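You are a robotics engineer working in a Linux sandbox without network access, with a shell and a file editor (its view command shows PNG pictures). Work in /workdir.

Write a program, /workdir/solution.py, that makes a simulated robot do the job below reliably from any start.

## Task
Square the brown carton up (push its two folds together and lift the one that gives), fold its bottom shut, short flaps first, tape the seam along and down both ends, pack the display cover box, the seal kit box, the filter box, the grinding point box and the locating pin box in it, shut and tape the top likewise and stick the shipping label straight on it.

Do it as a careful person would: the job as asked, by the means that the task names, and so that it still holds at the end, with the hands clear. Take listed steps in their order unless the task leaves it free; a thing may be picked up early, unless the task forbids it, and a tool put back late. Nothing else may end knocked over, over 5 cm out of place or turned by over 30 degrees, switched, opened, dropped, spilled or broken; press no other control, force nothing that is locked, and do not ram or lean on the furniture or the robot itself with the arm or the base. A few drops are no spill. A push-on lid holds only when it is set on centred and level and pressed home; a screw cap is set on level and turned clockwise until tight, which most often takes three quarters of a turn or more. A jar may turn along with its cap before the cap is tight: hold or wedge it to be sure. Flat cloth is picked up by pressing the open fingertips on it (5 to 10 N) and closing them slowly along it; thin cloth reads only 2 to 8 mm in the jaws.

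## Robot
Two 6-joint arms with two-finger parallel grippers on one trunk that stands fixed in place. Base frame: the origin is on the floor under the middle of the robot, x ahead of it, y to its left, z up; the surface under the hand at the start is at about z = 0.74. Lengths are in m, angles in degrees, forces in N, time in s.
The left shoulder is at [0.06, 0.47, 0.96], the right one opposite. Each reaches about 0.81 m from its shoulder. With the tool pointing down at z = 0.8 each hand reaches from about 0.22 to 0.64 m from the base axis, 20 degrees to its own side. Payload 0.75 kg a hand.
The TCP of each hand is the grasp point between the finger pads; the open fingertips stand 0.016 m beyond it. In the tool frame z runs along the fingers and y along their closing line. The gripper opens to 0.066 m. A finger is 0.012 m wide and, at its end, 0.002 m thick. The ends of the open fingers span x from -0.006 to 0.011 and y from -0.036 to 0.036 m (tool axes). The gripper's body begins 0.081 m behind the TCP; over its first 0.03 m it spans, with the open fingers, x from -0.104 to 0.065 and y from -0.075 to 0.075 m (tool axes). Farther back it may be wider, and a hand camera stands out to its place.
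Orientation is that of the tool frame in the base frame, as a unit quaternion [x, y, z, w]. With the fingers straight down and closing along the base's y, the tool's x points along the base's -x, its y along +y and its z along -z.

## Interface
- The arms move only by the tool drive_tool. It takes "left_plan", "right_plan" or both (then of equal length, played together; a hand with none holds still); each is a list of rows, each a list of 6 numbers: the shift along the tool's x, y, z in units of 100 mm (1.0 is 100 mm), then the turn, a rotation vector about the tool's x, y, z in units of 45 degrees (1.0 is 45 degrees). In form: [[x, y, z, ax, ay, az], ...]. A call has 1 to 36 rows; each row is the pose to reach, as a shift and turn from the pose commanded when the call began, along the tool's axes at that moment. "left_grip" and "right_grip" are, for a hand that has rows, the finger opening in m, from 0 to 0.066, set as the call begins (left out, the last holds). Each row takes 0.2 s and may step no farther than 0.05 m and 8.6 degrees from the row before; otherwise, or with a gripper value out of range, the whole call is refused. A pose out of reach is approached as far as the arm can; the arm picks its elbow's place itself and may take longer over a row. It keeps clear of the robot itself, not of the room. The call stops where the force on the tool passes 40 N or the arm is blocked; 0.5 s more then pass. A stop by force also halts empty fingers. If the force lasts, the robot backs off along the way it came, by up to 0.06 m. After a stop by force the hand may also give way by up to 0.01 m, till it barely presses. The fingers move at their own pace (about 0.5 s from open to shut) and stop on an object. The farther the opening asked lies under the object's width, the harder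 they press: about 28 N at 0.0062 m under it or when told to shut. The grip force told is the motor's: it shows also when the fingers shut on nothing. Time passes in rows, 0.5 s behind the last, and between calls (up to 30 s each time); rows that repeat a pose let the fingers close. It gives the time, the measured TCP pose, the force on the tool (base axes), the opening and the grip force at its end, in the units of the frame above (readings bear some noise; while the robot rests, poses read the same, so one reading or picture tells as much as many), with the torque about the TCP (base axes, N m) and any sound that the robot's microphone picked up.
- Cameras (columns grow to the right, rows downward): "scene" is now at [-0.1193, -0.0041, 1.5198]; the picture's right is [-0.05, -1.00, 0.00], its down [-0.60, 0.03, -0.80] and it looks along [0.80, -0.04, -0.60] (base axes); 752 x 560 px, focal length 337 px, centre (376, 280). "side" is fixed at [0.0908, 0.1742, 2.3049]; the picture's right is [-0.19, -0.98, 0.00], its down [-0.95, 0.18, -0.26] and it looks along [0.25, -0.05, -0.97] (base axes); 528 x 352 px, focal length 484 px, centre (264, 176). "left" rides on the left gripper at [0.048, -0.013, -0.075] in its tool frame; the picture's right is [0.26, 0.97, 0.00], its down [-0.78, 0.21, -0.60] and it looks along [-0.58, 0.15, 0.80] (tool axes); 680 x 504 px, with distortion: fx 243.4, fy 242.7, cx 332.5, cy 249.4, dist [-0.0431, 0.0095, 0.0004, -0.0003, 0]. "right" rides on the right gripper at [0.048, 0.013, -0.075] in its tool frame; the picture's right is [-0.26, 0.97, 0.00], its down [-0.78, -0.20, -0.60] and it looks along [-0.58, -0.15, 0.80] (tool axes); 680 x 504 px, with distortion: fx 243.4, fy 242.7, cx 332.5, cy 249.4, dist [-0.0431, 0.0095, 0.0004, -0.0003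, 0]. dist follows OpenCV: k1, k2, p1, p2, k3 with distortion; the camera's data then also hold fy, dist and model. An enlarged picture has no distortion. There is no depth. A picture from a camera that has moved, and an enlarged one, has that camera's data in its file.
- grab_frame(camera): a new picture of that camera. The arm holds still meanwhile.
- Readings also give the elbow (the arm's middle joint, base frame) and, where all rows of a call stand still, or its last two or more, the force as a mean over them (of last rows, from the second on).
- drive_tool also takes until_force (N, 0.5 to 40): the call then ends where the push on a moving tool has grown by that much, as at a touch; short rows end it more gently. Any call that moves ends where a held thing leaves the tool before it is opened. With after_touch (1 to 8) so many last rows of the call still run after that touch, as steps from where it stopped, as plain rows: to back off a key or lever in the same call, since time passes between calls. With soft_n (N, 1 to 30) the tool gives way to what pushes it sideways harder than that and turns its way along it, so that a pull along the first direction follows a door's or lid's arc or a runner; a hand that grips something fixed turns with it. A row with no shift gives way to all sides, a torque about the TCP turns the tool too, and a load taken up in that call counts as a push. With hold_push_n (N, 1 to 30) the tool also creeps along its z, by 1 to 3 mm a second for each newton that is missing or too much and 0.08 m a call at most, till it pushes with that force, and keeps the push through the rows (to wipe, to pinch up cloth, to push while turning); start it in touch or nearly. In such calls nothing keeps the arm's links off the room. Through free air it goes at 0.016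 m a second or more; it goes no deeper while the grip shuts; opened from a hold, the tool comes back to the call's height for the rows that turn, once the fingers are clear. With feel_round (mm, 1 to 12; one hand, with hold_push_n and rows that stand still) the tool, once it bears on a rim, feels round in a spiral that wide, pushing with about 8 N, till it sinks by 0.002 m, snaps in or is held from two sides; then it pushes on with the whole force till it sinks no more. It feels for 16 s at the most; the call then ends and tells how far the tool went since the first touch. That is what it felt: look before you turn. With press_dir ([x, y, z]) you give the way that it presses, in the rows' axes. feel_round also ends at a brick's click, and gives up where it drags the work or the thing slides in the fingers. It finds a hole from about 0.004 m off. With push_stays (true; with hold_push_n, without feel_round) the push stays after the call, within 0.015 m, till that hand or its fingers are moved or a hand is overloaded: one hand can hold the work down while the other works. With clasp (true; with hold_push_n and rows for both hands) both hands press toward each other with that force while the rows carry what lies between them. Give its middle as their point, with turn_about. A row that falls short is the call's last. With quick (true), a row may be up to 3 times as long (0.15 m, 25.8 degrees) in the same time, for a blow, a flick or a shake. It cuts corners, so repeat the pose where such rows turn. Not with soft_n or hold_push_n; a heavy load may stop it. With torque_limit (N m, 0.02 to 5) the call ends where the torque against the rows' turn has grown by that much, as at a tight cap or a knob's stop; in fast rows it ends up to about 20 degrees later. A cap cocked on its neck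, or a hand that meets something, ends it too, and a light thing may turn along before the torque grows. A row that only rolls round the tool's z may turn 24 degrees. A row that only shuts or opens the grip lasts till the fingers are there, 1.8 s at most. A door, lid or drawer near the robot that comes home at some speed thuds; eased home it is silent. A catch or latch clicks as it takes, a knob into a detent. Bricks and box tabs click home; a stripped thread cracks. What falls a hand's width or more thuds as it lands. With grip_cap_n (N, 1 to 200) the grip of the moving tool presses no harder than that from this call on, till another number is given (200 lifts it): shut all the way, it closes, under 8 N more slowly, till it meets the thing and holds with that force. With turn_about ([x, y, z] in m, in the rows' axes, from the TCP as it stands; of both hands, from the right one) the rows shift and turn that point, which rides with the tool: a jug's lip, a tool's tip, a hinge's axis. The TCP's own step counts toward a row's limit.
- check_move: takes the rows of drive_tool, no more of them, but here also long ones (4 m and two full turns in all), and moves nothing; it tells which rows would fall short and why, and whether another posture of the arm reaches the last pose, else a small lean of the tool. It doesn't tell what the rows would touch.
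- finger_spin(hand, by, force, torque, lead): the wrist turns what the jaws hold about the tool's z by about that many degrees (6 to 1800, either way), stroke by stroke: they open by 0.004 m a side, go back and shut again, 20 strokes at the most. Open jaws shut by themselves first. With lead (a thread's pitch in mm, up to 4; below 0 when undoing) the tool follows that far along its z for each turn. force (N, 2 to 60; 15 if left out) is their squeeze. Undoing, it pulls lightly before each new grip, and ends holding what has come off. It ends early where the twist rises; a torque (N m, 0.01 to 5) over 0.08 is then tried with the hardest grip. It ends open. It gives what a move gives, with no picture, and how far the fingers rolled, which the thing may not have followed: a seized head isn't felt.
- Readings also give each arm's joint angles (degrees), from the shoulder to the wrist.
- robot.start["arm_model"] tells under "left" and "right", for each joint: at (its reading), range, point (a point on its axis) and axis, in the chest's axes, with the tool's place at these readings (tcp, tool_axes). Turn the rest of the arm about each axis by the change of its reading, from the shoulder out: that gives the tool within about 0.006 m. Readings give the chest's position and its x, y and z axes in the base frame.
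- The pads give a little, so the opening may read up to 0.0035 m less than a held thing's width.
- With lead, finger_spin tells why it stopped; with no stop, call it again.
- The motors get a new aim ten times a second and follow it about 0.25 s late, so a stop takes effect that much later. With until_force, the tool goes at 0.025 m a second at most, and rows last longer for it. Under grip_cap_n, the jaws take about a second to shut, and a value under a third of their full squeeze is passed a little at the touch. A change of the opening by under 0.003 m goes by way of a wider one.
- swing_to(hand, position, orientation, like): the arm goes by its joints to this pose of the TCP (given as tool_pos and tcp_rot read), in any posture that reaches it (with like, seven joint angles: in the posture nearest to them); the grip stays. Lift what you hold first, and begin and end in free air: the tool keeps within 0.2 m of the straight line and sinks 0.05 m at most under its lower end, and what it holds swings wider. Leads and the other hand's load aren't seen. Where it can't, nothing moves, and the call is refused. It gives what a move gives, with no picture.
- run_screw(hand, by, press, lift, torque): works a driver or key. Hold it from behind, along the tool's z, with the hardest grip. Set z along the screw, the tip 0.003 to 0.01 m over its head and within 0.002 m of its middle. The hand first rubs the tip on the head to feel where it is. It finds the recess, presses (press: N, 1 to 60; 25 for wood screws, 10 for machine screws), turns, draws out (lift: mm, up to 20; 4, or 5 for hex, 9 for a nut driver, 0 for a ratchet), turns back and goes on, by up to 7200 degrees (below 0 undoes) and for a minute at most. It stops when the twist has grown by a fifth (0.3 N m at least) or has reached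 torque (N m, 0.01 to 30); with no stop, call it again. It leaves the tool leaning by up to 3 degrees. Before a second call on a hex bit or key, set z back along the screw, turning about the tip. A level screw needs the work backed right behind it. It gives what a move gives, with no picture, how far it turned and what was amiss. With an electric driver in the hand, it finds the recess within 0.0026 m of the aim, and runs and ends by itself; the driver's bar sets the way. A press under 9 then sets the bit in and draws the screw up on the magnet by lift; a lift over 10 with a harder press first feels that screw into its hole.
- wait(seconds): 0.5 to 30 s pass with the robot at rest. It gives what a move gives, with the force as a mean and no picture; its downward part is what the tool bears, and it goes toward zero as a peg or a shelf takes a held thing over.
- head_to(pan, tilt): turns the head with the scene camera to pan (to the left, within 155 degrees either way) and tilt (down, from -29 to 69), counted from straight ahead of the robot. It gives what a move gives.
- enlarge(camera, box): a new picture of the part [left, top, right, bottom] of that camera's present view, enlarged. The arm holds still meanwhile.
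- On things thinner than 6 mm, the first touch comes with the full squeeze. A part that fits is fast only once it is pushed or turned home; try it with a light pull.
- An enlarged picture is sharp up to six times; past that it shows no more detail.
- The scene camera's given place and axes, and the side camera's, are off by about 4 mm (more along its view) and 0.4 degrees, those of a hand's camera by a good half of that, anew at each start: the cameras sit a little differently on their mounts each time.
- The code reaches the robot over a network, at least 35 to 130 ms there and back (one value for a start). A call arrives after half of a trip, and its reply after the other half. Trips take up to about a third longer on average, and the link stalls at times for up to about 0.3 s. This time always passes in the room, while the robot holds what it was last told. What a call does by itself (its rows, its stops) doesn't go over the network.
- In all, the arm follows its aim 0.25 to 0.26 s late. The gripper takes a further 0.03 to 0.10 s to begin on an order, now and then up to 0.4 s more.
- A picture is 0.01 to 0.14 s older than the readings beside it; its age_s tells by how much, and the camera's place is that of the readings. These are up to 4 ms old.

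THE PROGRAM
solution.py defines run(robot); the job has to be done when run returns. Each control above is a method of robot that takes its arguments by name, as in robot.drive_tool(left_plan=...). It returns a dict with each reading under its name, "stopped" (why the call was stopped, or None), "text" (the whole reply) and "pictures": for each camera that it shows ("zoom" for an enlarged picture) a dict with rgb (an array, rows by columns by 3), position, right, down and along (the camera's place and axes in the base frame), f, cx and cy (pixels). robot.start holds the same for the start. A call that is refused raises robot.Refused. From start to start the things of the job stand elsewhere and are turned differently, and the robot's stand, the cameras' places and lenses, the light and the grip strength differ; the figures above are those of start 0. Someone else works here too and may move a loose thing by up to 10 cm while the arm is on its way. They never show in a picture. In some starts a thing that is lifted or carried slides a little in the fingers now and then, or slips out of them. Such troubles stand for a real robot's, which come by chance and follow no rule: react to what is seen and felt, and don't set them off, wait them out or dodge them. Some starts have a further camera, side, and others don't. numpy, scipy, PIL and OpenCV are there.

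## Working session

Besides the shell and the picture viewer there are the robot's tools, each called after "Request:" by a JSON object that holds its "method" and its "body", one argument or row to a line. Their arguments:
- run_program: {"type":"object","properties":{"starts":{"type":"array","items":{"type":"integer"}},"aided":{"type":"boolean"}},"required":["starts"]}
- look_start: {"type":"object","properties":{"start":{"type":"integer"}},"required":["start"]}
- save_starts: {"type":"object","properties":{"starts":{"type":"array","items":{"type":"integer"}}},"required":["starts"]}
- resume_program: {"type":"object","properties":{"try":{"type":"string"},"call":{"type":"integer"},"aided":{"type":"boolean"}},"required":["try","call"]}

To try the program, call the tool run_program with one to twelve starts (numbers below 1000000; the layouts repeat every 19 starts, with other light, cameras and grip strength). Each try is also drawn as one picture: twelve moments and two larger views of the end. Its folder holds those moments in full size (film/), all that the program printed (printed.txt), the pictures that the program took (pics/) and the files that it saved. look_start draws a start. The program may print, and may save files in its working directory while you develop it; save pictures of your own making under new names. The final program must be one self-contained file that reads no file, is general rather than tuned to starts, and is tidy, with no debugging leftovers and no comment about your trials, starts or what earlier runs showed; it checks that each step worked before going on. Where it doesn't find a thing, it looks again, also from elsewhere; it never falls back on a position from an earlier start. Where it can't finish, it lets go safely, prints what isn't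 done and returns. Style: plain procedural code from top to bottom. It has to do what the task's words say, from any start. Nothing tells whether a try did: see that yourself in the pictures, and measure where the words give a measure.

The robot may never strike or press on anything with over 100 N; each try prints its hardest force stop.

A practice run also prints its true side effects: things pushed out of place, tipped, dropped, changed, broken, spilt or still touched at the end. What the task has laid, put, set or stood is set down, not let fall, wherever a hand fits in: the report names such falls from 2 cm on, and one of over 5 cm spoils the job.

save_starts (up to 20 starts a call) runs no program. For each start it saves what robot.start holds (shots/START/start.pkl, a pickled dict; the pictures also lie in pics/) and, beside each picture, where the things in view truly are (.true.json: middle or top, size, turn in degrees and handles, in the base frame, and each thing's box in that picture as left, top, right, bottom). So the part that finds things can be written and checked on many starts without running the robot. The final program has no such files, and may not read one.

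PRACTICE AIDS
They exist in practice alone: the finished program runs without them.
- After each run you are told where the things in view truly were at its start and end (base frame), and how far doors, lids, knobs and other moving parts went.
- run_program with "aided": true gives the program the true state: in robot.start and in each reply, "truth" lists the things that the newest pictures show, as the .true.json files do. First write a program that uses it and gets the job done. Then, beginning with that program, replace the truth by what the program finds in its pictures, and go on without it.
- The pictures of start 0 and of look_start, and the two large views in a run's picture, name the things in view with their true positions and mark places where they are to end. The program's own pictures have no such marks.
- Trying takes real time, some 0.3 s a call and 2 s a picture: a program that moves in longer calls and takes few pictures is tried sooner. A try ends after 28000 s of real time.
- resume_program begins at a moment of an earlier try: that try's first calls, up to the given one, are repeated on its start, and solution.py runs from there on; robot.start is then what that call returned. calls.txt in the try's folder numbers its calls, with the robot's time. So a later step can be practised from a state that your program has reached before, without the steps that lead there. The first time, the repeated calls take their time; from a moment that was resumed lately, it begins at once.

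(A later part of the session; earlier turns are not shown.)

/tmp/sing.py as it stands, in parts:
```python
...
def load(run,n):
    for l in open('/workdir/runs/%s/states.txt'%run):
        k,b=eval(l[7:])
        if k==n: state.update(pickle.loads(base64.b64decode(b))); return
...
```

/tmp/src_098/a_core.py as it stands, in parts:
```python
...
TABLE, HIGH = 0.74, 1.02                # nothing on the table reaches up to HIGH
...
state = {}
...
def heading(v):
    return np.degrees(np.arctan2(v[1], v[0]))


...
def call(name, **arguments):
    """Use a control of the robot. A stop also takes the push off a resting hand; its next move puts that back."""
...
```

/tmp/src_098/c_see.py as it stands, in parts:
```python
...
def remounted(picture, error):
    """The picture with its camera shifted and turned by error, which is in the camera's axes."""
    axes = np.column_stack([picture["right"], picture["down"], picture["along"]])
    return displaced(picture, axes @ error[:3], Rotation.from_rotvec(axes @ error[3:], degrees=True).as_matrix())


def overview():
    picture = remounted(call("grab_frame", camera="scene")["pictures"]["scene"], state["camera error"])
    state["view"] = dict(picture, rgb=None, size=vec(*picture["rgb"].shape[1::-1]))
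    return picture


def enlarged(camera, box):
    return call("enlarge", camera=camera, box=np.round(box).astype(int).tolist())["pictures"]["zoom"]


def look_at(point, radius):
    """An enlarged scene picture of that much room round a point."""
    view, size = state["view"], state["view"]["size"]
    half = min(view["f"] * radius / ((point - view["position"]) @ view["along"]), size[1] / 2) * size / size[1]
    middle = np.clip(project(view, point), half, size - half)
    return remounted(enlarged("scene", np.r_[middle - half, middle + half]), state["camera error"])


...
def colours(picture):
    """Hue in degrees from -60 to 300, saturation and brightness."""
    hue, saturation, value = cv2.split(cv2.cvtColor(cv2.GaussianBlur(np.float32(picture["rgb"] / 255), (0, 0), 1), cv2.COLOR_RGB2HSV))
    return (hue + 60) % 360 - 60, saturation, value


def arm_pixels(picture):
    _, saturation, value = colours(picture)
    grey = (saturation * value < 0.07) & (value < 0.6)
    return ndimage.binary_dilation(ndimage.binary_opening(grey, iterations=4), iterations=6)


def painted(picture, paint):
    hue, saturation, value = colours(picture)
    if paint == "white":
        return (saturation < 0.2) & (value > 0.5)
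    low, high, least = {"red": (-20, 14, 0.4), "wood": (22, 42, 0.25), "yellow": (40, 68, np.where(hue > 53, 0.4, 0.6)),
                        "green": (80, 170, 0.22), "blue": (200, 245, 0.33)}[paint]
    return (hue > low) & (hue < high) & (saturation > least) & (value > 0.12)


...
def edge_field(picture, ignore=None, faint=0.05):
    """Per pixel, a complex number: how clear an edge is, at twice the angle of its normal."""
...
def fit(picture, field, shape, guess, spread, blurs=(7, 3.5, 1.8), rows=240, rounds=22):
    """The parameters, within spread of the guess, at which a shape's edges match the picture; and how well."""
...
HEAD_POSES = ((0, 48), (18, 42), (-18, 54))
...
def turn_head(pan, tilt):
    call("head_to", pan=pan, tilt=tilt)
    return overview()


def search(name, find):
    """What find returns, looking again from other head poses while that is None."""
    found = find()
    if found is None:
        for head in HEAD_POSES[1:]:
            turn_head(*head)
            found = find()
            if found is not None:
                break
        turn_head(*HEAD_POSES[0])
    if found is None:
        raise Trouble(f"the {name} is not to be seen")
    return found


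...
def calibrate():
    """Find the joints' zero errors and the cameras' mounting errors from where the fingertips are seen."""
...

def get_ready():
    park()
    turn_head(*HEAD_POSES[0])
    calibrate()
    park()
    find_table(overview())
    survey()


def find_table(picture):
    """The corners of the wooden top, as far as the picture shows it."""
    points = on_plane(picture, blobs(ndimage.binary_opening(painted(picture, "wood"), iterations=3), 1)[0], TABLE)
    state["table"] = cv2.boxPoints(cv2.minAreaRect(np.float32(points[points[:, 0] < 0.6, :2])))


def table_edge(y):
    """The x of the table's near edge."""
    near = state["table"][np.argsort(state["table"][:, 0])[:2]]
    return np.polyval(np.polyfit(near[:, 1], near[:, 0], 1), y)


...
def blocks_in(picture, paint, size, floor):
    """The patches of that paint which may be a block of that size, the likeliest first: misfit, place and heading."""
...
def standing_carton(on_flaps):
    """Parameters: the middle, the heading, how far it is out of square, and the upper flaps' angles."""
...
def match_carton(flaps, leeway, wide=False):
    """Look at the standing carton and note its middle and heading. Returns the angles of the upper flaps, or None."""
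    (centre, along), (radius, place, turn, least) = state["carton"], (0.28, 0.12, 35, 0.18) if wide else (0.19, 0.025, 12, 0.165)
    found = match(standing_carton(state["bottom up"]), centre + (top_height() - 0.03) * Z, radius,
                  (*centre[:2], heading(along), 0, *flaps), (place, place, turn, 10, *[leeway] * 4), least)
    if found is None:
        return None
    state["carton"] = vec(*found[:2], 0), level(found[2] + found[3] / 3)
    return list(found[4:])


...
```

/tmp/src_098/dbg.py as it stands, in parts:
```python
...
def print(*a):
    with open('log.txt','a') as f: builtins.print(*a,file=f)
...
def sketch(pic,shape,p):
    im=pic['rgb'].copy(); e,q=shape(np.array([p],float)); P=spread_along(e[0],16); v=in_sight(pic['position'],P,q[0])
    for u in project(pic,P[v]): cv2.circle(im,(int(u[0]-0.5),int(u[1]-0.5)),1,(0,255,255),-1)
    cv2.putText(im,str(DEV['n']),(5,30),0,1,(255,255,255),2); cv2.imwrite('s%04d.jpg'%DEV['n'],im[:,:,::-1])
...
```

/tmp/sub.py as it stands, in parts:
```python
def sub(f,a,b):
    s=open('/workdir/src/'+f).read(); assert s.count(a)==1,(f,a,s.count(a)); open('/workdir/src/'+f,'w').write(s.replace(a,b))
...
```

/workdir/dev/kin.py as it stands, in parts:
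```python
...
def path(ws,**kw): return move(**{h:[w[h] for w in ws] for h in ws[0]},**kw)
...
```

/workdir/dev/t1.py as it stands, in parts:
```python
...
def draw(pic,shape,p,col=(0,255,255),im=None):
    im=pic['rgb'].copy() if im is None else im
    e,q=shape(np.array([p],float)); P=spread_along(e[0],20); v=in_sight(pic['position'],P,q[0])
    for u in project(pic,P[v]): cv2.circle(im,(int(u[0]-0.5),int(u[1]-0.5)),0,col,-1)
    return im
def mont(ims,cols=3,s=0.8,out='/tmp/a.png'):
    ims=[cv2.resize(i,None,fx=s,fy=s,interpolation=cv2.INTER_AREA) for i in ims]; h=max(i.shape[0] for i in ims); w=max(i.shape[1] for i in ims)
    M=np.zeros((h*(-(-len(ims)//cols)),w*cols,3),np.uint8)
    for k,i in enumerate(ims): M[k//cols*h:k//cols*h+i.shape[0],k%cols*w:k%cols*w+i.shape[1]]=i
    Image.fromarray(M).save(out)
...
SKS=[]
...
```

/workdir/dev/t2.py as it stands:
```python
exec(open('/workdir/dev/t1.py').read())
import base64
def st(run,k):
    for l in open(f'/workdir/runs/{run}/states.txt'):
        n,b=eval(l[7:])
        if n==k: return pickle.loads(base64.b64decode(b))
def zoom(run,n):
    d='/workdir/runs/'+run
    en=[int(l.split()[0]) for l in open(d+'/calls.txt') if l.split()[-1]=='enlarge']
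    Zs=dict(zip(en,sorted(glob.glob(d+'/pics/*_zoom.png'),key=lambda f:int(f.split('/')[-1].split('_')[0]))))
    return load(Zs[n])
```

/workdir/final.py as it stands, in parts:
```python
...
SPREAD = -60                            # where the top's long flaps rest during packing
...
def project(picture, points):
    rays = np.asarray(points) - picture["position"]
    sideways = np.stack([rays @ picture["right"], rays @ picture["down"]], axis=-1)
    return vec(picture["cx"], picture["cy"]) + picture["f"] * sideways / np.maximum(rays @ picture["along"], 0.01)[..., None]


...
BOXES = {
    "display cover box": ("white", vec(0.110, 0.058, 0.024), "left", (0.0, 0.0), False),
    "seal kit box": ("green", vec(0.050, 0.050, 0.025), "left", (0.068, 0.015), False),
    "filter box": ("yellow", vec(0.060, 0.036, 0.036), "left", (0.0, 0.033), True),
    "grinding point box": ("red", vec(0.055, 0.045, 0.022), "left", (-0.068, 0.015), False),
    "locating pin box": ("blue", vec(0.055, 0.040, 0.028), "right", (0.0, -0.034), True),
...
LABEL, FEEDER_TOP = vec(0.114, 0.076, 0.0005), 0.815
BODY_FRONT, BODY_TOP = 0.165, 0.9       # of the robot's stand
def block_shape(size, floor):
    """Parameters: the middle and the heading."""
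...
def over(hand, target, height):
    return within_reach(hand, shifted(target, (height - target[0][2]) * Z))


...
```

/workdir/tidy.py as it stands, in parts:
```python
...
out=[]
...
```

View /tmp/a.png

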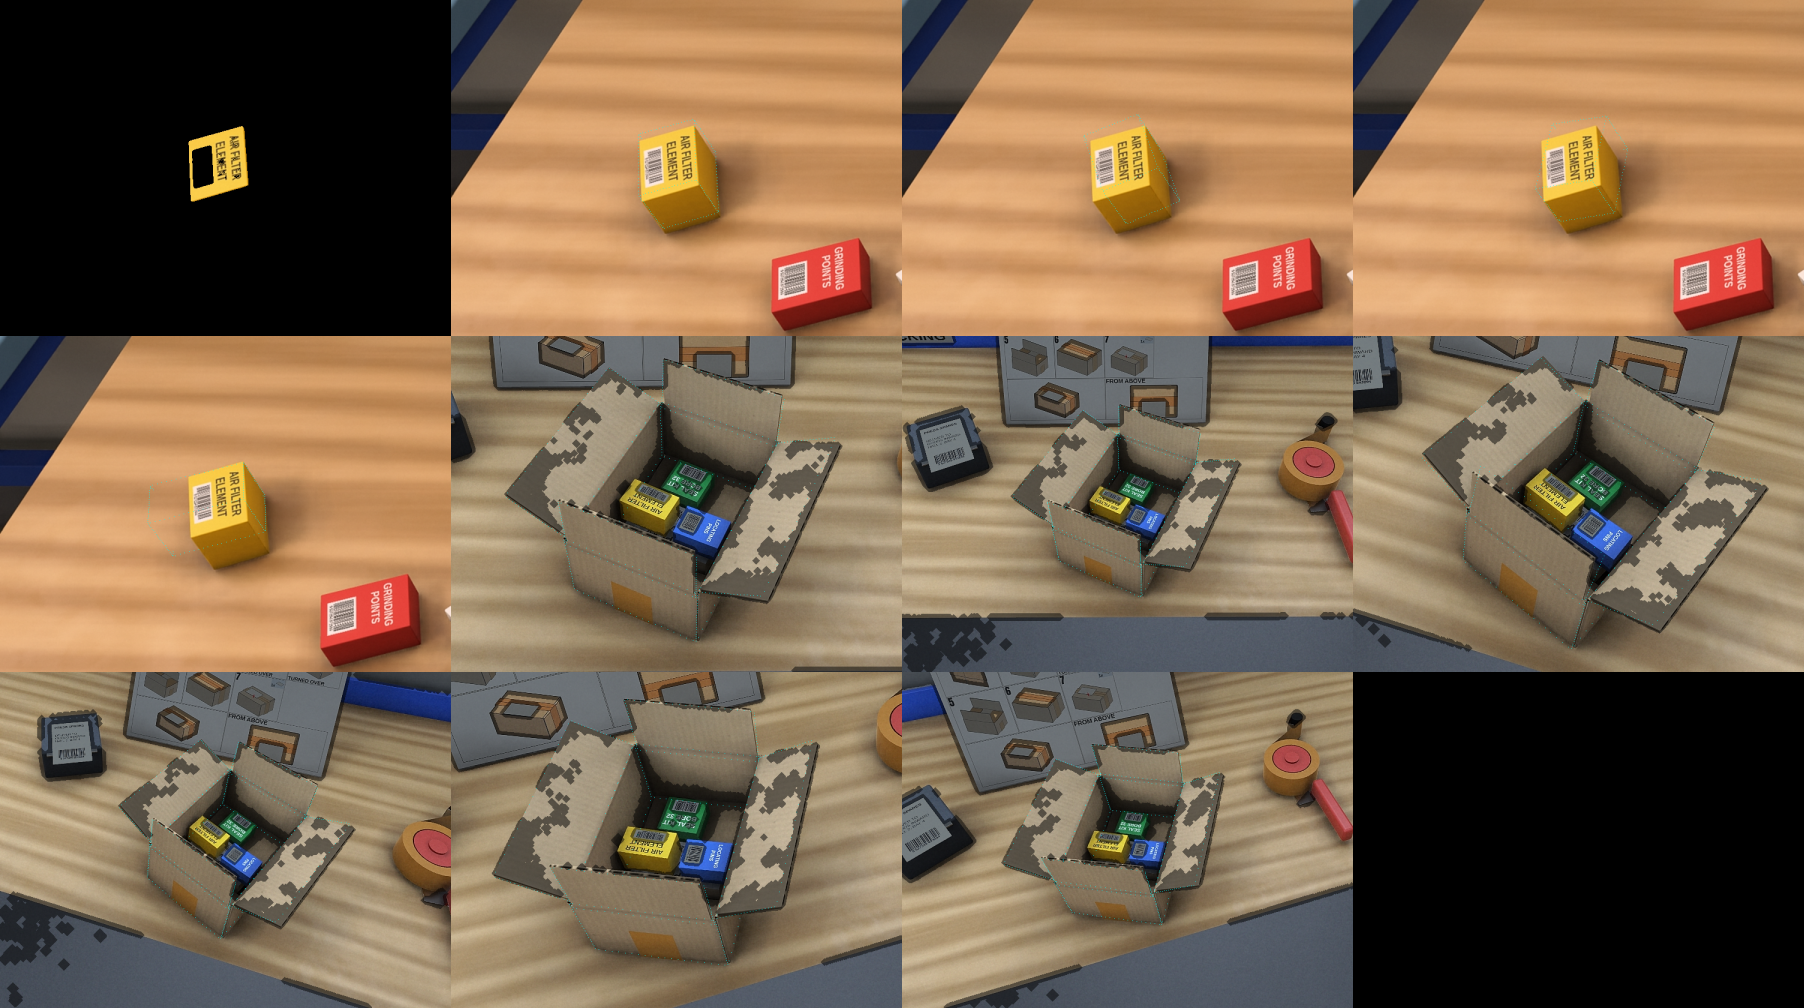

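```bash
cd /workdir; grep -n "def call" -A22 src/a_core.py; cat > /tmp/t.py <<'E'
exec(open('dev/t2.py').read())
import os
rows=[]
for d in sorted(glob.glob('runs/0[89]*_start*'))+sorted(glob.glob('runs/07*_start*')):
    s=int(d.split('start')[1].split('_')[0])
    if s in [r[0] for r in rows]: continue
    for f in sorted(glob.glob(d+'/pics/*_scene.png'))[:30]:
        n=int(os.path.basename(f)[:3])
        if 60<n<80: break
    else: continue
    p=load(f)
    if abs(p['along'][2]+0.743)>0.03: continue
    g=np.stack([*np.mgrid[0.0:0.14:0.005,-0.25:0.25:0.005],np.full((28,100),0.9)],-1)
    u=project(p,g).reshape(-1,2).astype(int); u=u[(u[:,1]<560)]
    st_=np.median(p['rgb'][u[:,1],u[:,0]],0)
    g=np.stack([*np.mgrid[0.3:0.7:0.005,-0.5:0.5:0.005],np.full((80,200),TABLE)],-1); u=project(p,g).reshape(-1,2).astype(int)
    w=np.median(p['rgb'][u[:,1],u[:,0]],0)
    sh=p['rgb'][130:220,300:440].reshape(-1,3).astype(float); sh=sh[sh.min(1)>=np.percentile(sh.min(1),85)].mean(0)
    rows.append((s,f,st_,w,sh))
pickle.dump([(r[0],r[1]) for r in rows],open('/tmp/over.pkl','wb'))
lr=lambda c:np.log(c[[0,2]]/c[1])
for s,f,a,w,sh in sorted(rows,key=lambda r:r[2][0]/r[2][2]): print(s,a.astype(int),np.round(lr(a),2),w.astype(int),np.round(lr(w)-lr(a),2),sh.astype(int),np.round(lr(sh)-lr(a),2))
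E
python3 /tmp/t.py
```

```text
195:def call(name, **arguments):
196-    """Use a control of the robot. A stop also takes the push off a resting hand; its next move puts that back."""
197-    resting = {hand: read_pose(hand) for hand in HANDS if hand + "_plan" not in arguments and arguments.get("hand") != hand}
198-    reply = getattr(state["robot"], name)(**arguments)
199-    for hand in resting if reply.get("stopped") else ():
200-        state[hand]["command"] = resting[hand]
201-    state["readings"].update({key: value for key, value in reply.items() if key != "pictures"})
202-    state["sounds"] += str(reply.get("heard") or "")
203-    return reply
204-
205-
206-def wait(seconds):
207-    call("wait", seconds=seconds)
208-
209-
210-def forget_command(hand):
211-    """Take the pose that the hand is in as the commanded one."""
212-    state[hand].update(want=measured(hand), command=read_pose(hand), goal=joint_angles(hand), way=np.zeros(6), trim=np.zeros(6))
213-
214-
215-def begin(robot):
216-    state.update(robot=robot, readings={key: value for key, value in robot.start.items() if key != "pictures"})
217-    state.update({"camera error": np.zeros(6), "sounds": ""})Traceback (most recent call last):
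  File "/tmp/t.py", line 13, in <module>
    g=np.stack([*np.mgrid[0.0:0.14:0.005,-0.25:0.25:0.005],np.full((28,100),0.9)],-1)
    raise ValueError('all input arrays must have the same shape')
ValueError: all input arrays must have the same shape
```

```bash
cd /workdir; sed -i 's/g=np.stack(\[\*np.mgrid\[0.0:0.14:0.005,-0.25:0.25:0.005\],np.full((28,100),0.9)\],-1)/g=np.mgrid[0:0.14:0.005,-0.25:0.25:0.005,0.9:1].reshape(3,-1).T/; s/g=np.stack(\[\*np.mgrid\[0.3:0.7:0.005,-0.5:0.5:0.005\],np.full((80,200),TABLE)\],-1)/g=np.mgrid[0.3:0.7:0.005,-0.5:0.5:0.005,TABLE:1].reshape(3,-1).T/' /tmp/t.py; python3 /tmp/t.py
```

```text
122 [76 83 95] [-0.09  0.14] [168 148 116] [ 0.21 -0.38] [227 236 244] [ 0.05 -0.1 ]
75 [78 84 92] [-0.07  0.09] [179 156 121] [ 0.21 -0.35] [233 239 239] [ 0.05 -0.09]
125 [64 67 72] [-0.05  0.07] [143 119  87] [ 0.23 -0.39] [198 199 197] [ 0.04 -0.08]
20 [74 78 83] [-0.05  0.06] [160 136 101] [ 0.22 -0.36] [202 204 200] [ 0.04 -0.08]
65 [82 84 91] [-0.02  0.08] [186 153 114] [ 0.22 -0.37] [249 247 247] [ 0.03 -0.08]
72 [71 72 78] [-0.01  0.08] [155 127  96] [ 0.21 -0.36] [196 192 192] [ 0.04 -0.08]
82 [82 86 90] [-0.05  0.05] [184 157 114] [ 0.21 -0.37] [237 242 236] [ 0.03 -0.07]
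106 [75 76 82] [-0.01  0.08] [169 139 102] [ 0.21 -0.39] [232 229 226] [ 0.03 -0.09]
62 [67 68 73] [-0.01  0.07] [155 127  93] [ 0.21 -0.38] [207 203 199] [ 0.04 -0.09]
129 [57 59 62] [-0.03  0.05] [140 117  84] [ 0.21 -0.38] [193 193 187] [ 0.04 -0.08]
48 [72 73 78] [-0.01  0.07] [167 136  99] [ 0.22 -0.38] [226 220 214] [ 0.04 -0.09]
73 [73 75 79] [-0.03  0.05] [169 139 100] [ 0.22 -0.38] [241 238 234] [ 0.04 -0.07]
53 [86 87 93] [-0.01  0.07] [194 159 118] [ 0.21 -0.36] [249 246 244] [ 0.02 -0.07]
111 [80 80 85] [0.   0.06] [168 135  98] [ 0.22 -0.38] [215 207 202] [ 0.03 -0.09]
105 [89 91 94] [-0.02  0.03] [193 160 118] [ 0.21 -0.34] [232 233 227] [ 0.02 -0.06]
74 [54 55 57] [-0.02  0.04] [130 106  74] [ 0.22 -0.4 ] [174 170 163] [ 0.04 -0.08]
14 [77 78 81] [-0.01  0.04] [177 145 104] [ 0.21 -0.37] [235 231 222] [ 0.03 -0.08]
95 [82 82 86] [0.   0.05] [188 153 113] [ 0.21 -0.35] [251 247 243] [ 0.01 -0.07]
117 [84 87 88] [-0.04  0.01] [188 159 114] [ 0.2  -0.34] [232 231 219] [ 0.04 -0.06]
23 [90 92 94] [-0.02  0.02] [200 166 120] [ 0.21 -0.35] [246 241 228] [ 0.04 -0.08]
104 [91 92 95] [-0.01  0.03] [190 155 113] [ 0.21 -0.35] [245 239 234] [ 0.03 -0.06]
60 [71 70 74] [0.01 0.06] [164 132  97] [ 0.2  -0.36] [213 204 199] [ 0.02 -0.08]
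63 [71 71 74] [0.   0.04] [169 136  97] [ 0.22 -0.38] [239 234 227] [ 0.02 -0.07]
126 [73 73 76] [0.   0.04] [166 134  96] [ 0.21 -0.37] [219 213 205] [ 0.03 -0.08]
11 [78 79 81] [-0.01  0.03] [169 139  97] [ 0.21 -0.38] [227 224 213] [ 0.03 -0.08]
15 [89 90 92] [-0.01  0.02] [191 157 113] [ 0.21 -0.35] [233 228 216] [ 0.03 -0.07]
84 [95 95 98] [0.   0.03] [211 171 124] [ 0.21 -0.35] [254 254 248] [ 0.   -0.06]
27 [ 99 102 102] [-0.03  0.  ] [216 179 125] [ 0.22 -0.36] [254 254 253] [ 0.03 -0.01]
55 [67 66 69] [0.02 0.04] [160 127  92] [ 0.22 -0.37] [213 203 194] [ 0.03 -0.09]
66 [108 110 111] [-0.02  0.01] [209 174 126] [ 0.2  -0.33] [245 243 230] [ 0.03 -0.06]
44 [73 73 75] [0.   0.03] [164 134  95] [ 0.2  -0.37] [213 207 199] [ 0.02 -0.07]
116 [81 82 83] [-0.01  0.01] [183 149 106] [ 0.22 -0.35] [243 236 226] [ 0.04 -0.06]
3 [82 83 84] [-0.01  0.01] [187 153 109] [ 0.21 -0.35] [241 235 223] [ 0.04 -0.07]
80 [85 84 87] [0.01 0.04] [190 154 112] [ 0.2  -0.35] [239 232 223] [ 0.02 -0.07]
70 [95 98 97] [-0.03 -0.01] [206 171 118] [ 0.22 -0.36] [254 254 246] [ 0.03 -0.02]
52 [70 70 71] [0.   0.01] [159 128  89] [ 0.22 -0.38] [215 208 195] [ 0.03 -0.08]
31 [78 77 79] [0.01 0.03] [172 137  99] [ 0.21 -0.35] [226 217 209] [ 0.03 -0.06]
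50 [98 98 99] [0.   0.01] [211 171 124] [ 0.21 -0.33] [254 253 246] [ 0.01 -0.04]
61 [110 110 111] [0.   0.01] [233 190 137] [ 0.2  -0.34] [254 254 248] [ 0.   -0.03]
24 [62 62 62] [0. 0.] [146 118  80] [ 0.21 -0.39] [198 193 180] [ 0.02 -0.07]
9 [79 80 79] [-0.01 -0.01] [176 144  99] [ 0.21 -0.36] [235 231 216] [ 0.03 -0.06]
13 [85 84 85] [0.01 0.01] [193 156 110] [ 0.2  -0.36] [241 240 228] [-0.01 -0.06]
47 [76 76 76] [0. 0.] [166 135  93] [ 0.21 -0.37] [226 220 206] [ 0.03 -0.06]
51 [90 88 90] [0.02 0.02] [199 160 114] [ 0.2  -0.36] [254 248 238] [ 0.   -0.07]
59 [63 63 63] [0. 0.] [144 116  81] [ 0.22 -0.36] [202 196 186] [ 0.03 -0.05]
100 [61 60 61] [0.02 0.02] [143 112  78] [ 0.23 -0.38] [194 184 174] [ 0.04 -0.07]
124 [80 78 80] [0.03 0.03] [180 143 101] [ 0.2  -0.37] [244 236 227] [ 0.01 -0.06]
25 [100  96  99] [0.04 0.03] [210 165 119] [ 0.2  -0.36] [252 245 236] [-0.02 -0.07]
93 [100  97  99] [0.03 0.02] [226 181 132] [ 0.19 -0.34] [254 254 253] [-0.03 -0.03]
56 [89 87 88] [0.02 0.01] [202 161 114] [ 0.2  -0.36] [252 246 235] [ 0.   -0.06]
18 [87 87 86] [ 0.   -0.01] [188 154 107] [ 0.2  -0.35] [230 223 207] [ 0.03 -0.06]
127 [78 76 77] [0.03 0.01] [178 142 100] [ 0.2  -0.36] [241 231 219] [ 0.02 -0.07]
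96 [76 75 75] [0.01 0.  ] [169 134  93] [ 0.22 -0.37] [223 212 198] [ 0.04 -0.07]
21 [68 67 67] [0.01 0.  ] [159 127  87] [ 0.21 -0.38] [217 208 195] [ 0.03 -0.07]
71 [104 102 102] [0.02 0.  ] [230 184 131] [ 0.2  -0.34] [254 254 254] [-0.02 -0.  ]
85 [99 97 97] [0.02 0.  ] [207 164 115] [ 0.21 -0.35] [250 242 228] [ 0.01 -0.06]
54 [80 77 78] [0.04 0.01] [175 138  96] [ 0.2  -0.38] [220 209 198] [ 0.01 -0.07]
99 [88 83 85] [0.06 0.02] [185 144 103] [ 0.19 -0.36] [211 194 183] [ 0.02 -0.08]
120 [87 86 84] [ 0.01 -0.02] [189 152 105] [ 0.21 -0.35] [248 240 224] [ 0.02 -0.04]
7 [86 83 83] [0.04 0.  ] [191 150 104] [ 0.21 -0.37] [252 243 229] [ 0.   -0.06]
101 [74 72 71] [ 0.03 -0.01] [179 141  96] [ 0.21 -0.37] [247 233 216] [ 0.03 -0.06]
17 [97 92 93] [0.05 0.01] [218 170 122] [ 0.2  -0.34] [254 247 236] [-0.02 -0.06]
109 [88 85 84] [ 0.03 -0.01] [200 157 109] [ 0.21 -0.35] [254 248 234] [-0.01 -0.05]
113 [85 79 81] [0.07 0.03] [189 144 104] [ 0.2  -0.35] [231 210 199] [ 0.02 -0.08]
19 [81 78 77] [ 0.04 -0.01] [181 142  98] [ 0.2  -0.36] [234 220 204] [ 0.02 -0.06]
22 [81 78 77] [ 0.04 -0.01] [189 149 103] [ 0.2  -0.36] [236 225 208] [ 0.01 -0.06]
68 [95 93 90] [ 0.02 -0.03] [208 165 111] [ 0.21 -0.36] [254 254 241] [-0.02 -0.02]
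121 [92 91 87] [ 0.01 -0.04] [194 157 105] [ 0.2  -0.36] [247 239 218] [ 0.02 -0.05]
41 [87 83 82] [ 0.05 -0.01] [195 152 105] [ 0.2  -0.36] [243 228 210] [ 0.02 -0.07]
8 [68 67 64] [ 0.01 -0.05] [156 123  79] [ 0.22 -0.4 ] [216 207 187] [ 0.03 -0.06]
69 [78 76 73] [ 0.03 -0.04] [177 140  93] [ 0.21 -0.37] [235 225 205] [ 0.02 -0.05]
10 [74 72 69] [ 0.03 -0.04] [163 127  83] [ 0.22 -0.38] [211 197 177] [ 0.04 -0.07]
16 [70 67 65] [ 0.04 -0.03] [165 125  83] [ 0.23 -0.38] [234 217 200] [ 0.03 -0.05]
58 [82 78 76] [ 0.05 -0.03] [191 148 100] [ 0.21 -0.37] [250 234 212] [ 0.02 -0.07]
43 [89 83 82] [ 0.07 -0.01] [183 141  96] [ 0.19 -0.37] [216 199 182] [ 0.01 -0.08]
128 [97 93 89] [ 0.04 -0.04] [212 166 111] [ 0.2  -0.36] [254 246 222] [-0.01 -0.06]
67 [72 69 66] [ 0.04 -0.04] [165 129  83] [ 0.2 -0.4] [222 208 185] [ 0.02 -0.07]
112 [78 72 71] [ 0.08 -0.01] [181 137  94] [ 0.2  -0.36] [233 211 195] [ 0.02 -0.06]
57 [97 94 88] [ 0.03 -0.07] [212 168 111] [ 0.2  -0.35] [254 253 234] [-0.03 -0.01]
64 [80 76 72] [ 0.05 -0.05] [181 140  91] [ 0.21 -0.38] [244 230 206] [ 0.01 -0.05]
132 [79 70 66] [ 0.12 -0.06] [177 129  85] [ 0.2  -0.36] [211 184 163] [ 0.02 -0.06]
```

```bash
cd /workdir; grep -n "hand_view\|painted(\|colours(\|arm_pixels\|\"rgb\"" src/[d-z]_*.py; sed -n 215,226p src/a_core.py
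python3 - <<'E'
exec(open('/tmp/sub.py').read())
sub('c_see.py','''def overview():
    picture = remounted(call("grab_frame", camera="scene")["pictures"]["scene"], state["camera error"])
''','''def corrected(picture):
    """A scene picture without its camera's mounting error and colour cast."""
    return dict(remounted(picture, state["camera error"]), rgb=np.uint8(np.minimum(picture["rgb"] * state["white balance"], 255)))


def overview():
    picture = corrected(call("grab_frame", camera="scene")["pictures"]["scene"])
''')
sub('c_see.py','''    return remounted(enlarged("scene", np.r_[middle - half, middle + half]), state["camera error"])''','''    return corrected(enlarged("scene", np.r_[middle - half, middle + half]))''')
sub('c_see.py','''    turn_head(*HEAD_POSES[0])
    calibrate()
''','''    balance_white(turn_head(*HEAD_POSES[0]))
    calibrate()
''')
sub('c_see.py','''def get_ready():''','''def balance_white(picture):
    """Take the top of the robot's own stand for grey."""
    columns, rows = project(picture, np.mgrid[0.02:0.14:0.005, -0.2:0.2:0.005, BODY_TOP:1].reshape(3, -1).T).T
    grey = np.median([ndimage.map_coordinates(picture["rgb"][..., i], (rows, columns), order=0, mode="nearest") for i in range(3)], axis=1)
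    state["white balance"] = grey.max() / grey


def get_ready():''')
sub('a_core.py','''"camera error": np.zeros(6), "sounds"''','''"camera error": np.zeros(6), "white balance": np.ones(3), "sounds"''')
E
cat > /tmp/t.py <<'E'
exec(open('dev/t2.py').read())
def note(*a): print(*a)
state["camera error"]=np.zeros(6)
d='runs/098_start132/pics/'
balance_white(load(d+'070_scene.png')); print(state['white balance'])
find_table(corrected(load(d+'070_scene.png'))); print(state['table'])
for n in ('070_scene','074_zoom','080_zoom'):
    p=corrected(load(d+n+'.png')); h,s,v=colours(p)
    print(n,[(round(a,4),b,round(heading(c))) for a,b,c in blocks_in(p,'yellow',BOXES['filter box'][1],TABLE)])
    if n=='074_zoom':
        for (x,y) in ((400,240),(400,310),(430,310),(400,360),(380,370),(100,400),(550,300)): print(x,y,h[y,x],s[y,x],v[y,x])
        SKS.append(np.uint8(painted(p,'yellow')[...,None]*p['rgb']))
        for _,spot,along in blocks_in(p,'yellow',BOXES['filter box'][1],TABLE):
            field=edge_field(p)
            for turn in (0,):
                row,m=fit(p,field,block_shape(BOXES['filter box'][1],TABLE),(*spot[:2],heading(along)+turn),(0.02,0.02,14),rows=100,rounds=14); print(row,m); sketch(p,block_shape(BOXES['filter box'][1],TABLE),row)
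d='runs/098_start122/pics/'
O=dict(pickle.load(open('/tmp/over.pkl','rb')))
balance_white(load(O[122])); print(state['white balance'])
state['bottom up']=False
for f in sorted(glob.glob(d+'*zoom.png'))[-6:]:
    p=corrected(load(f)); ignore=arm_pixels(p)|ndimage.binary_dilation(painted(p,'white'),iterations=6)
    found,m=fit(p,edge_field(p,ignore),standing_carton(False),(0.388,0.006,-26,0,0,0,SPREAD,SPREAD),(0.025,0.025,12,10,25,25,25,25)); print(f,found,m); SKS.append(draw(dict(p,rgb=np.uint8(p['rgb']*(1-0.5*ignore[...,None]))),standing_carton(False),found))
mont(SKS,4,0.6)
E
python3 /tmp/t.py
```

```text
src/f_tape.py:53:    before, picture = state["roll"], hand_view("right", (0, 0, 0.58, 0.43))
src/f_tape.py:119:    picture = hand_view("right", (0, 0, 1, 1))
src/f_tape.py:121:    patches = blobs(ndimage.binary_opening(painted(picture, "red"), iterations=2), 300)
src/f_tape.py:294:    light = np.log(cv2.GaussianBlur(np.float32(picture["rgb"]) + 5, (0, 0), 2))
src/g_pack.py:99:    picture = hand_view(hand, (0.2, 0, 0.8, 0.6))
src/g_pack.py:101:    found, merit = fit(picture, edge_field(picture, arm_pixels(picture)), block_shape(size, TABLE), (*place[:2], heading(along)),
src/h_label.py:29:    white = painted(look_at(ahead, 0.04), "white").mean(); note('white', white)
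def begin(robot):
    state.update(robot=robot, readings={key: value for key, value in robot.start.items() if key != "pictures"})
    state.update({"camera error": np.zeros(6), "sounds": ""})
    state["picture size"] = {name: picture["rgb"].shape[1::-1] for name, picture in robot.start["pictures"].items()}
    for hand in HANDS:
        state[hand] = {"load": None, "contact": TIP, "zero error": np.zeros(6), "camera aside": 0.0}
        forget_command(hand)


def command_for(hand, arm, target):
    """The pose to command so that the soft joints come to rest at target; updates arm."""
    q = inverse(hand, target, arm["goal"])
[1.     1.125  1.1912]
[[ 0.2957  0.7564]
 [ 0.2971 -0.6543]
 [ 0.5981 -0.654 ]
 [ 0.5967  0.7567]]
070_scene [(np.float64(0.0076), array([0.4935, 0.5807, 0.    ]), 28)]
074_zoom [(np.float64(0.0012), array([0.49 , 0.579, 0.   ]), 24)]
400 240 53.54245 0.6235113 0.94641817
400 310 51.207565 0.6754597 0.96401703
430 310 43.263664 0.86501175 0.62573874
400 360 41.883827 0.92038345 0.5434827
380 370 41.614594 0.91787165 0.5260781
100 400 36.692184 0.35167265 0.9132061
550 300 33.50746 0.430895 0.7392405
[ 0.4894  0.5787 24.7045] 0.6126746459325764
080_zoom [(np.float64(0.0011), array([0.4879, 0.579 , 0.    ]), 24)]
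[1.2436 1.1412 1.    ]
runs/098_start122/pics/397_zoom.png [  0.3894   0.0039 -26.2191   1.0554  -2.9884   1.9699 -65.1379 -66.2364] 0.3083410387441181
runs/098_start122/pics/398_zoom.png [  0.3891   0.0041 -26.2808   1.0013  -2.1368   2.7955 -64.8096 -65.8347] 0.29897897106937316
runs/098_start122/pics/401_zoom.png [  0.3913   0.0026 -26.217    1.0763  -2.8138   1.9895 -64.7736 -66.9304] 0.2991167924568284
runs/098_start122/pics/402_zoom.png [  0.391    0.0028 -26.2373   1.0208  -1.8063   2.4214 -64.994  -66.6398] 0.3019412312882726
runs/098_start122/pics/405_zoom.png [  0.3878   0.0054 -26.1208   0.8491  -3.342    2.536  -64.585  -65.4601] 0.30143406759050806
runs/098_start122/pics/406_zoom.png [  0.3877   0.0055 -26.2503   0.8614  -1.9401   3.2498 -64.7214 -65.0969] 0.2960731980372597
```

View /tmp/a.png

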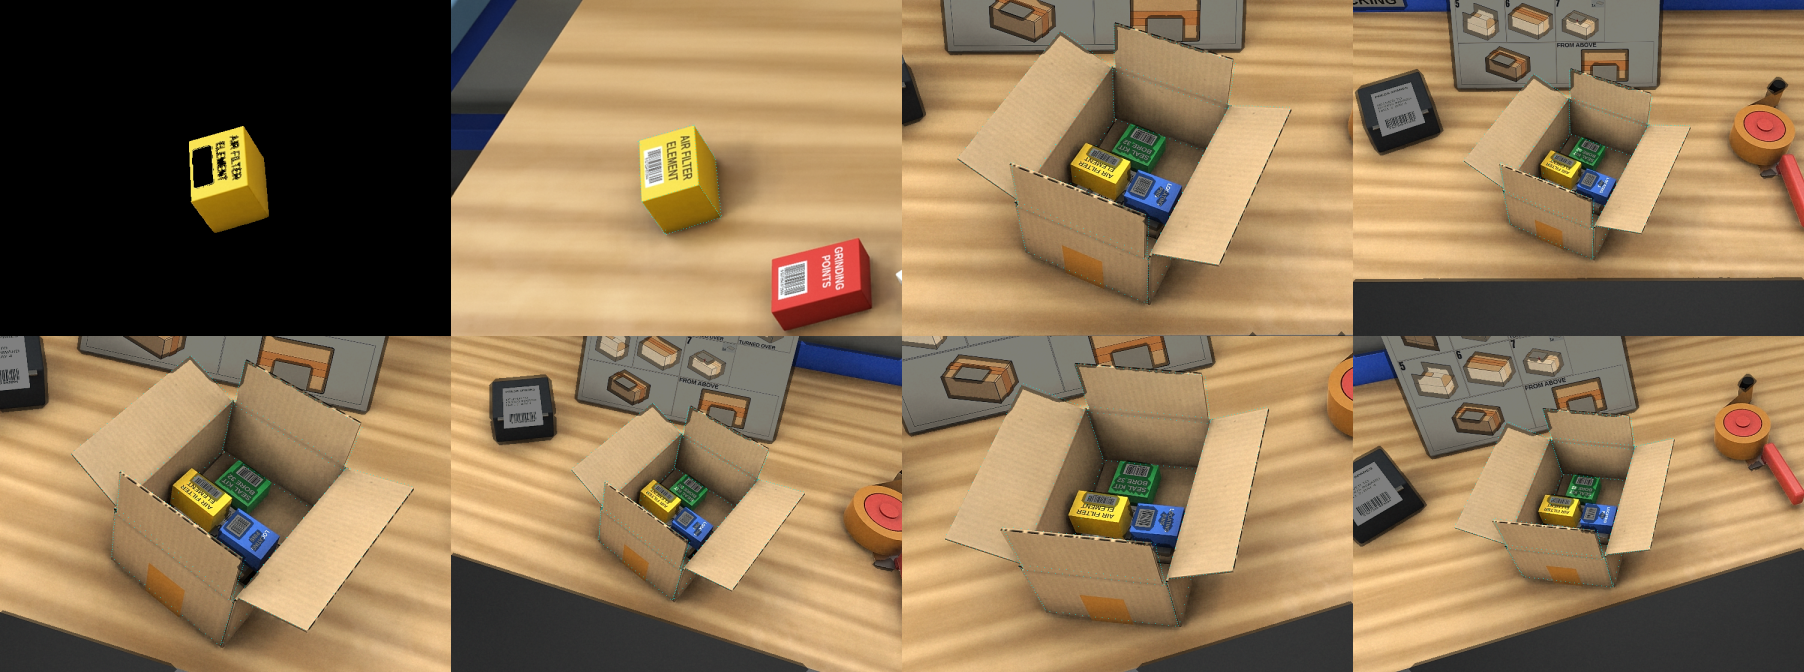

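```bash
cd /workdir; python3 - <<'E'
exec(open('/tmp/sub.py').read())
sub('c_see.py','"yellow": (40, 68,','"yellow": (39, 68,')
E
cat > /tmp/t.py <<'E'
exec(open('dev/t2.py').read())
state["camera error"]=np.zeros(6)
O=pickle.load(open('/tmp/over.pkl','rb'))[int(sys.argv[1])::2]
for s,f in O:
    raw=load(f); balance_white(raw); p=corrected(raw); out=[]
    find_table(raw); t0=table_edge(0); A={n:blocks_in(raw,*BOXES[n][:2],TABLE) for n in BOXES}; A['label']=blocks_in(raw,'white',LABEL,FEEDER_TOP)
    find_table(p); t1=table_edge(0); B={n:blocks_in(p,*BOXES[n][:2],TABLE) for n in BOXES}; B['label']=blocks_in(p,'white',LABEL,FEEDER_TOP)
    for n in A:
        if not B[n] or not A[n] or np.linalg.norm(A[n][0][1]-B[n][0][1])>0.012: out.append((n,[(round(float(a),4),np.round(b[:2],2).tolist()) for a,b,c in A[n][:2]],[(round(float(a),4),np.round(b[:2],2).tolist()) for a,b,c in B[n][:2]]))
    if out or abs(t0-t1)>0.005: print(s,round(t0,3),round(t1,3),out)
E
(OMP_NUM_THREADS=1 timeout 150 python3 /tmp/t.py 0 & OMP_NUM_THREADS=1 timeout 150 python3 /tmp/t.py 1; wait); python3 tidy.py; python3 -c "
import cv2,numpy as np,glob
ims=[cv2.resize(cv2.imread(sorted(glob.glob('runs/098_start%d/pics/*_zoom.png'%s))[-1]),(450,336)) for s in (116,117,121,126,127,129,128,125,120,124)]
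ims+=[ims[0]*0]*2
cv2.imwrite('/tmp/a.png',np.vstack([np.hstack(ims[i:i+4]) for i in (0,4,8)]))"
```

```text
20 0.319 0.314 [('display cover box', [(0.0018, [0.56, 0.44]), (0.0041, [0.75, 0.45])], [(0.0042, [0.75, 0.45]), (0.0042, [0.56, 0.44])])]
25 0.231 0.267 []
43 0.228 0.261 []
52 0.256 0.249 []
56 0.219 0.283 []
58 0.224 0.307 []
62 0.253 0.253 [('display cover box', [(0.0034, [0.47, 0.31]), (0.0042, [0.75, 0.31])], [(0.004, [0.75, 0.31]), (0.0047, [0.48, 0.32])])]
64 0.226 0.226 [('display cover box', [(0.0044, [0.69, 0.37]), (0.0057, [0.34, 0.36])], [(0.0044, [0.34, 0.36]), (0.0044, [0.69, 0.37])])]
71 0.246 0.265 []
101 0.225 0.26 [('locating pin box', [(0.0066, [0.24, -0.48]), (0.0067, [0.37, -0.48])], [(0.0065, [0.37, -0.48]), (0.0074, [0.24, -0.47])])]
109 0.233 0.267 []
112 0.223 0.296 [('display cover box', [(0.0055, [0.76, 0.29]), (0.0072, [0.5, 0.32])], [(0.0041, [0.5, 0.31]), (0.0055, [0.76, 0.29])])]
99 0.222 0.28 []
8 0.182 0.19 []
124 0.218 0.218 [('grinding point box', [(0.0022, [0.29, 0.32]), (0.0025, [0.52, -0.34])], [(0.0023, [0.52, -0.34]), (0.0025, [0.29, 0.32])])]
128 0.231 0.236 []
132 0.219 0.299 [('display cover box', [(0.003, [0.79, 0.4]), (0.0075, [0.44, 0.35])], [(0.0036, [0.43, 0.35]), (0.0039, [0.79, 0.41])]), ('filter box', [(0.0126, [0.51, 0.6])], [(0.0069, [0.49, 0.58])])]
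19 0.218 0.297 []
22 0.217 0.297 [('display cover box', [(0.0043, [0.78, 0.41]), (0.0044, [0.54, 0.41])], [(0.0028, [0.54, 0.41]), (0.0048, [0.78, 0.41])]), ('locating pin box', [(0.0077, [0.25, -0.34]), (0.0077, [0.25, 0.41])], [(0.0072, [0.51, -0.44])])]
27 0.213 0.205 []
10 0.213 0.216 [('display cover box', [(0.0039, [0.67, 0.35]), (0.0063, [0.44, 0.34])], [(0.0042, [0.44, 0.33]), (0.0042, [0.67, 0.35])])]
17 0.219 0.301 [('grinding point box', [(0.002, [0.38, 0.36]), (0.0024, [0.69, -0.33])], [(0.0023, [0.69, -0.33]), (0.0023, [0.38, 0.36])])]
41 0.232 0.314 []
44 0.246 0.252 []
48 0.215 0.213 [('grinding point box', [(0.0022, [0.29, 0.32]), (0.0026, [0.52, -0.34])], [(0.0024, [0.52, -0.35]), (0.0025, [0.29, 0.32])])]
51 0.232 0.266 []
53 0.261 0.256 [('grinding point box', [(0.0022, [0.42, 0.55]), (0.0024, [0.57, -0.32])], [(0.0025, [0.57, -0.32]), (0.0029, [0.42, 0.55])])]
55 0.29 0.299 []
57 0.265 0.308 []
61 0.273 0.232 []
63 0.259 0.259 [('grinding point box', [(0.0022, [0.44, 0.39]), (0.0025, [0.56, -0.28])], [(0.0026, [0.56, -0.28]), (0.0026, [0.44, 0.39])])]
65 0.211 0.201 []
69 0.226 0.259 []
67 0.227 0.227 [('display cover box', [(0.0054, [0.69, 0.38]), (0.0055, [0.46, 0.36])], [(0.0023, [0.45, 0.35]), (0.0057, [0.69, 0.38])])]
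82 0.267 0.264 [('locating pin box', [(0.0062, [0.37, -0.48]), (0.0072, [0.24, -0.47])], [(0.0067, [0.24, -0.47]), (0.0069, [0.37, -0.48])])]
100 0.235 0.257 []
111 0.222 0.222 [('grinding point box', [(0.0022, [0.34, 0.47]), (0.0025, [0.55, -0.31])], [(0.0026, [0.55, -0.31]), (0.0027, [0.34, 0.47])])]
113 0.224 0.312 [('filter box', [(0.0099, [0.5, 0.59])], [(0.0051, [0.49, 0.58])])]
96 0.222 0.301 []
122 0.223 0.207 []
127 0.235 0.267 []
129 0.276 0.272 [('grinding point box', [(0.0022, [0.43, 0.56]), (0.0023, [0.59, -0.33])], [(0.0022, [0.59, -0.33]), (0.0023, [0.43, 0.56])])]
unused globals set()
1945 lines
```

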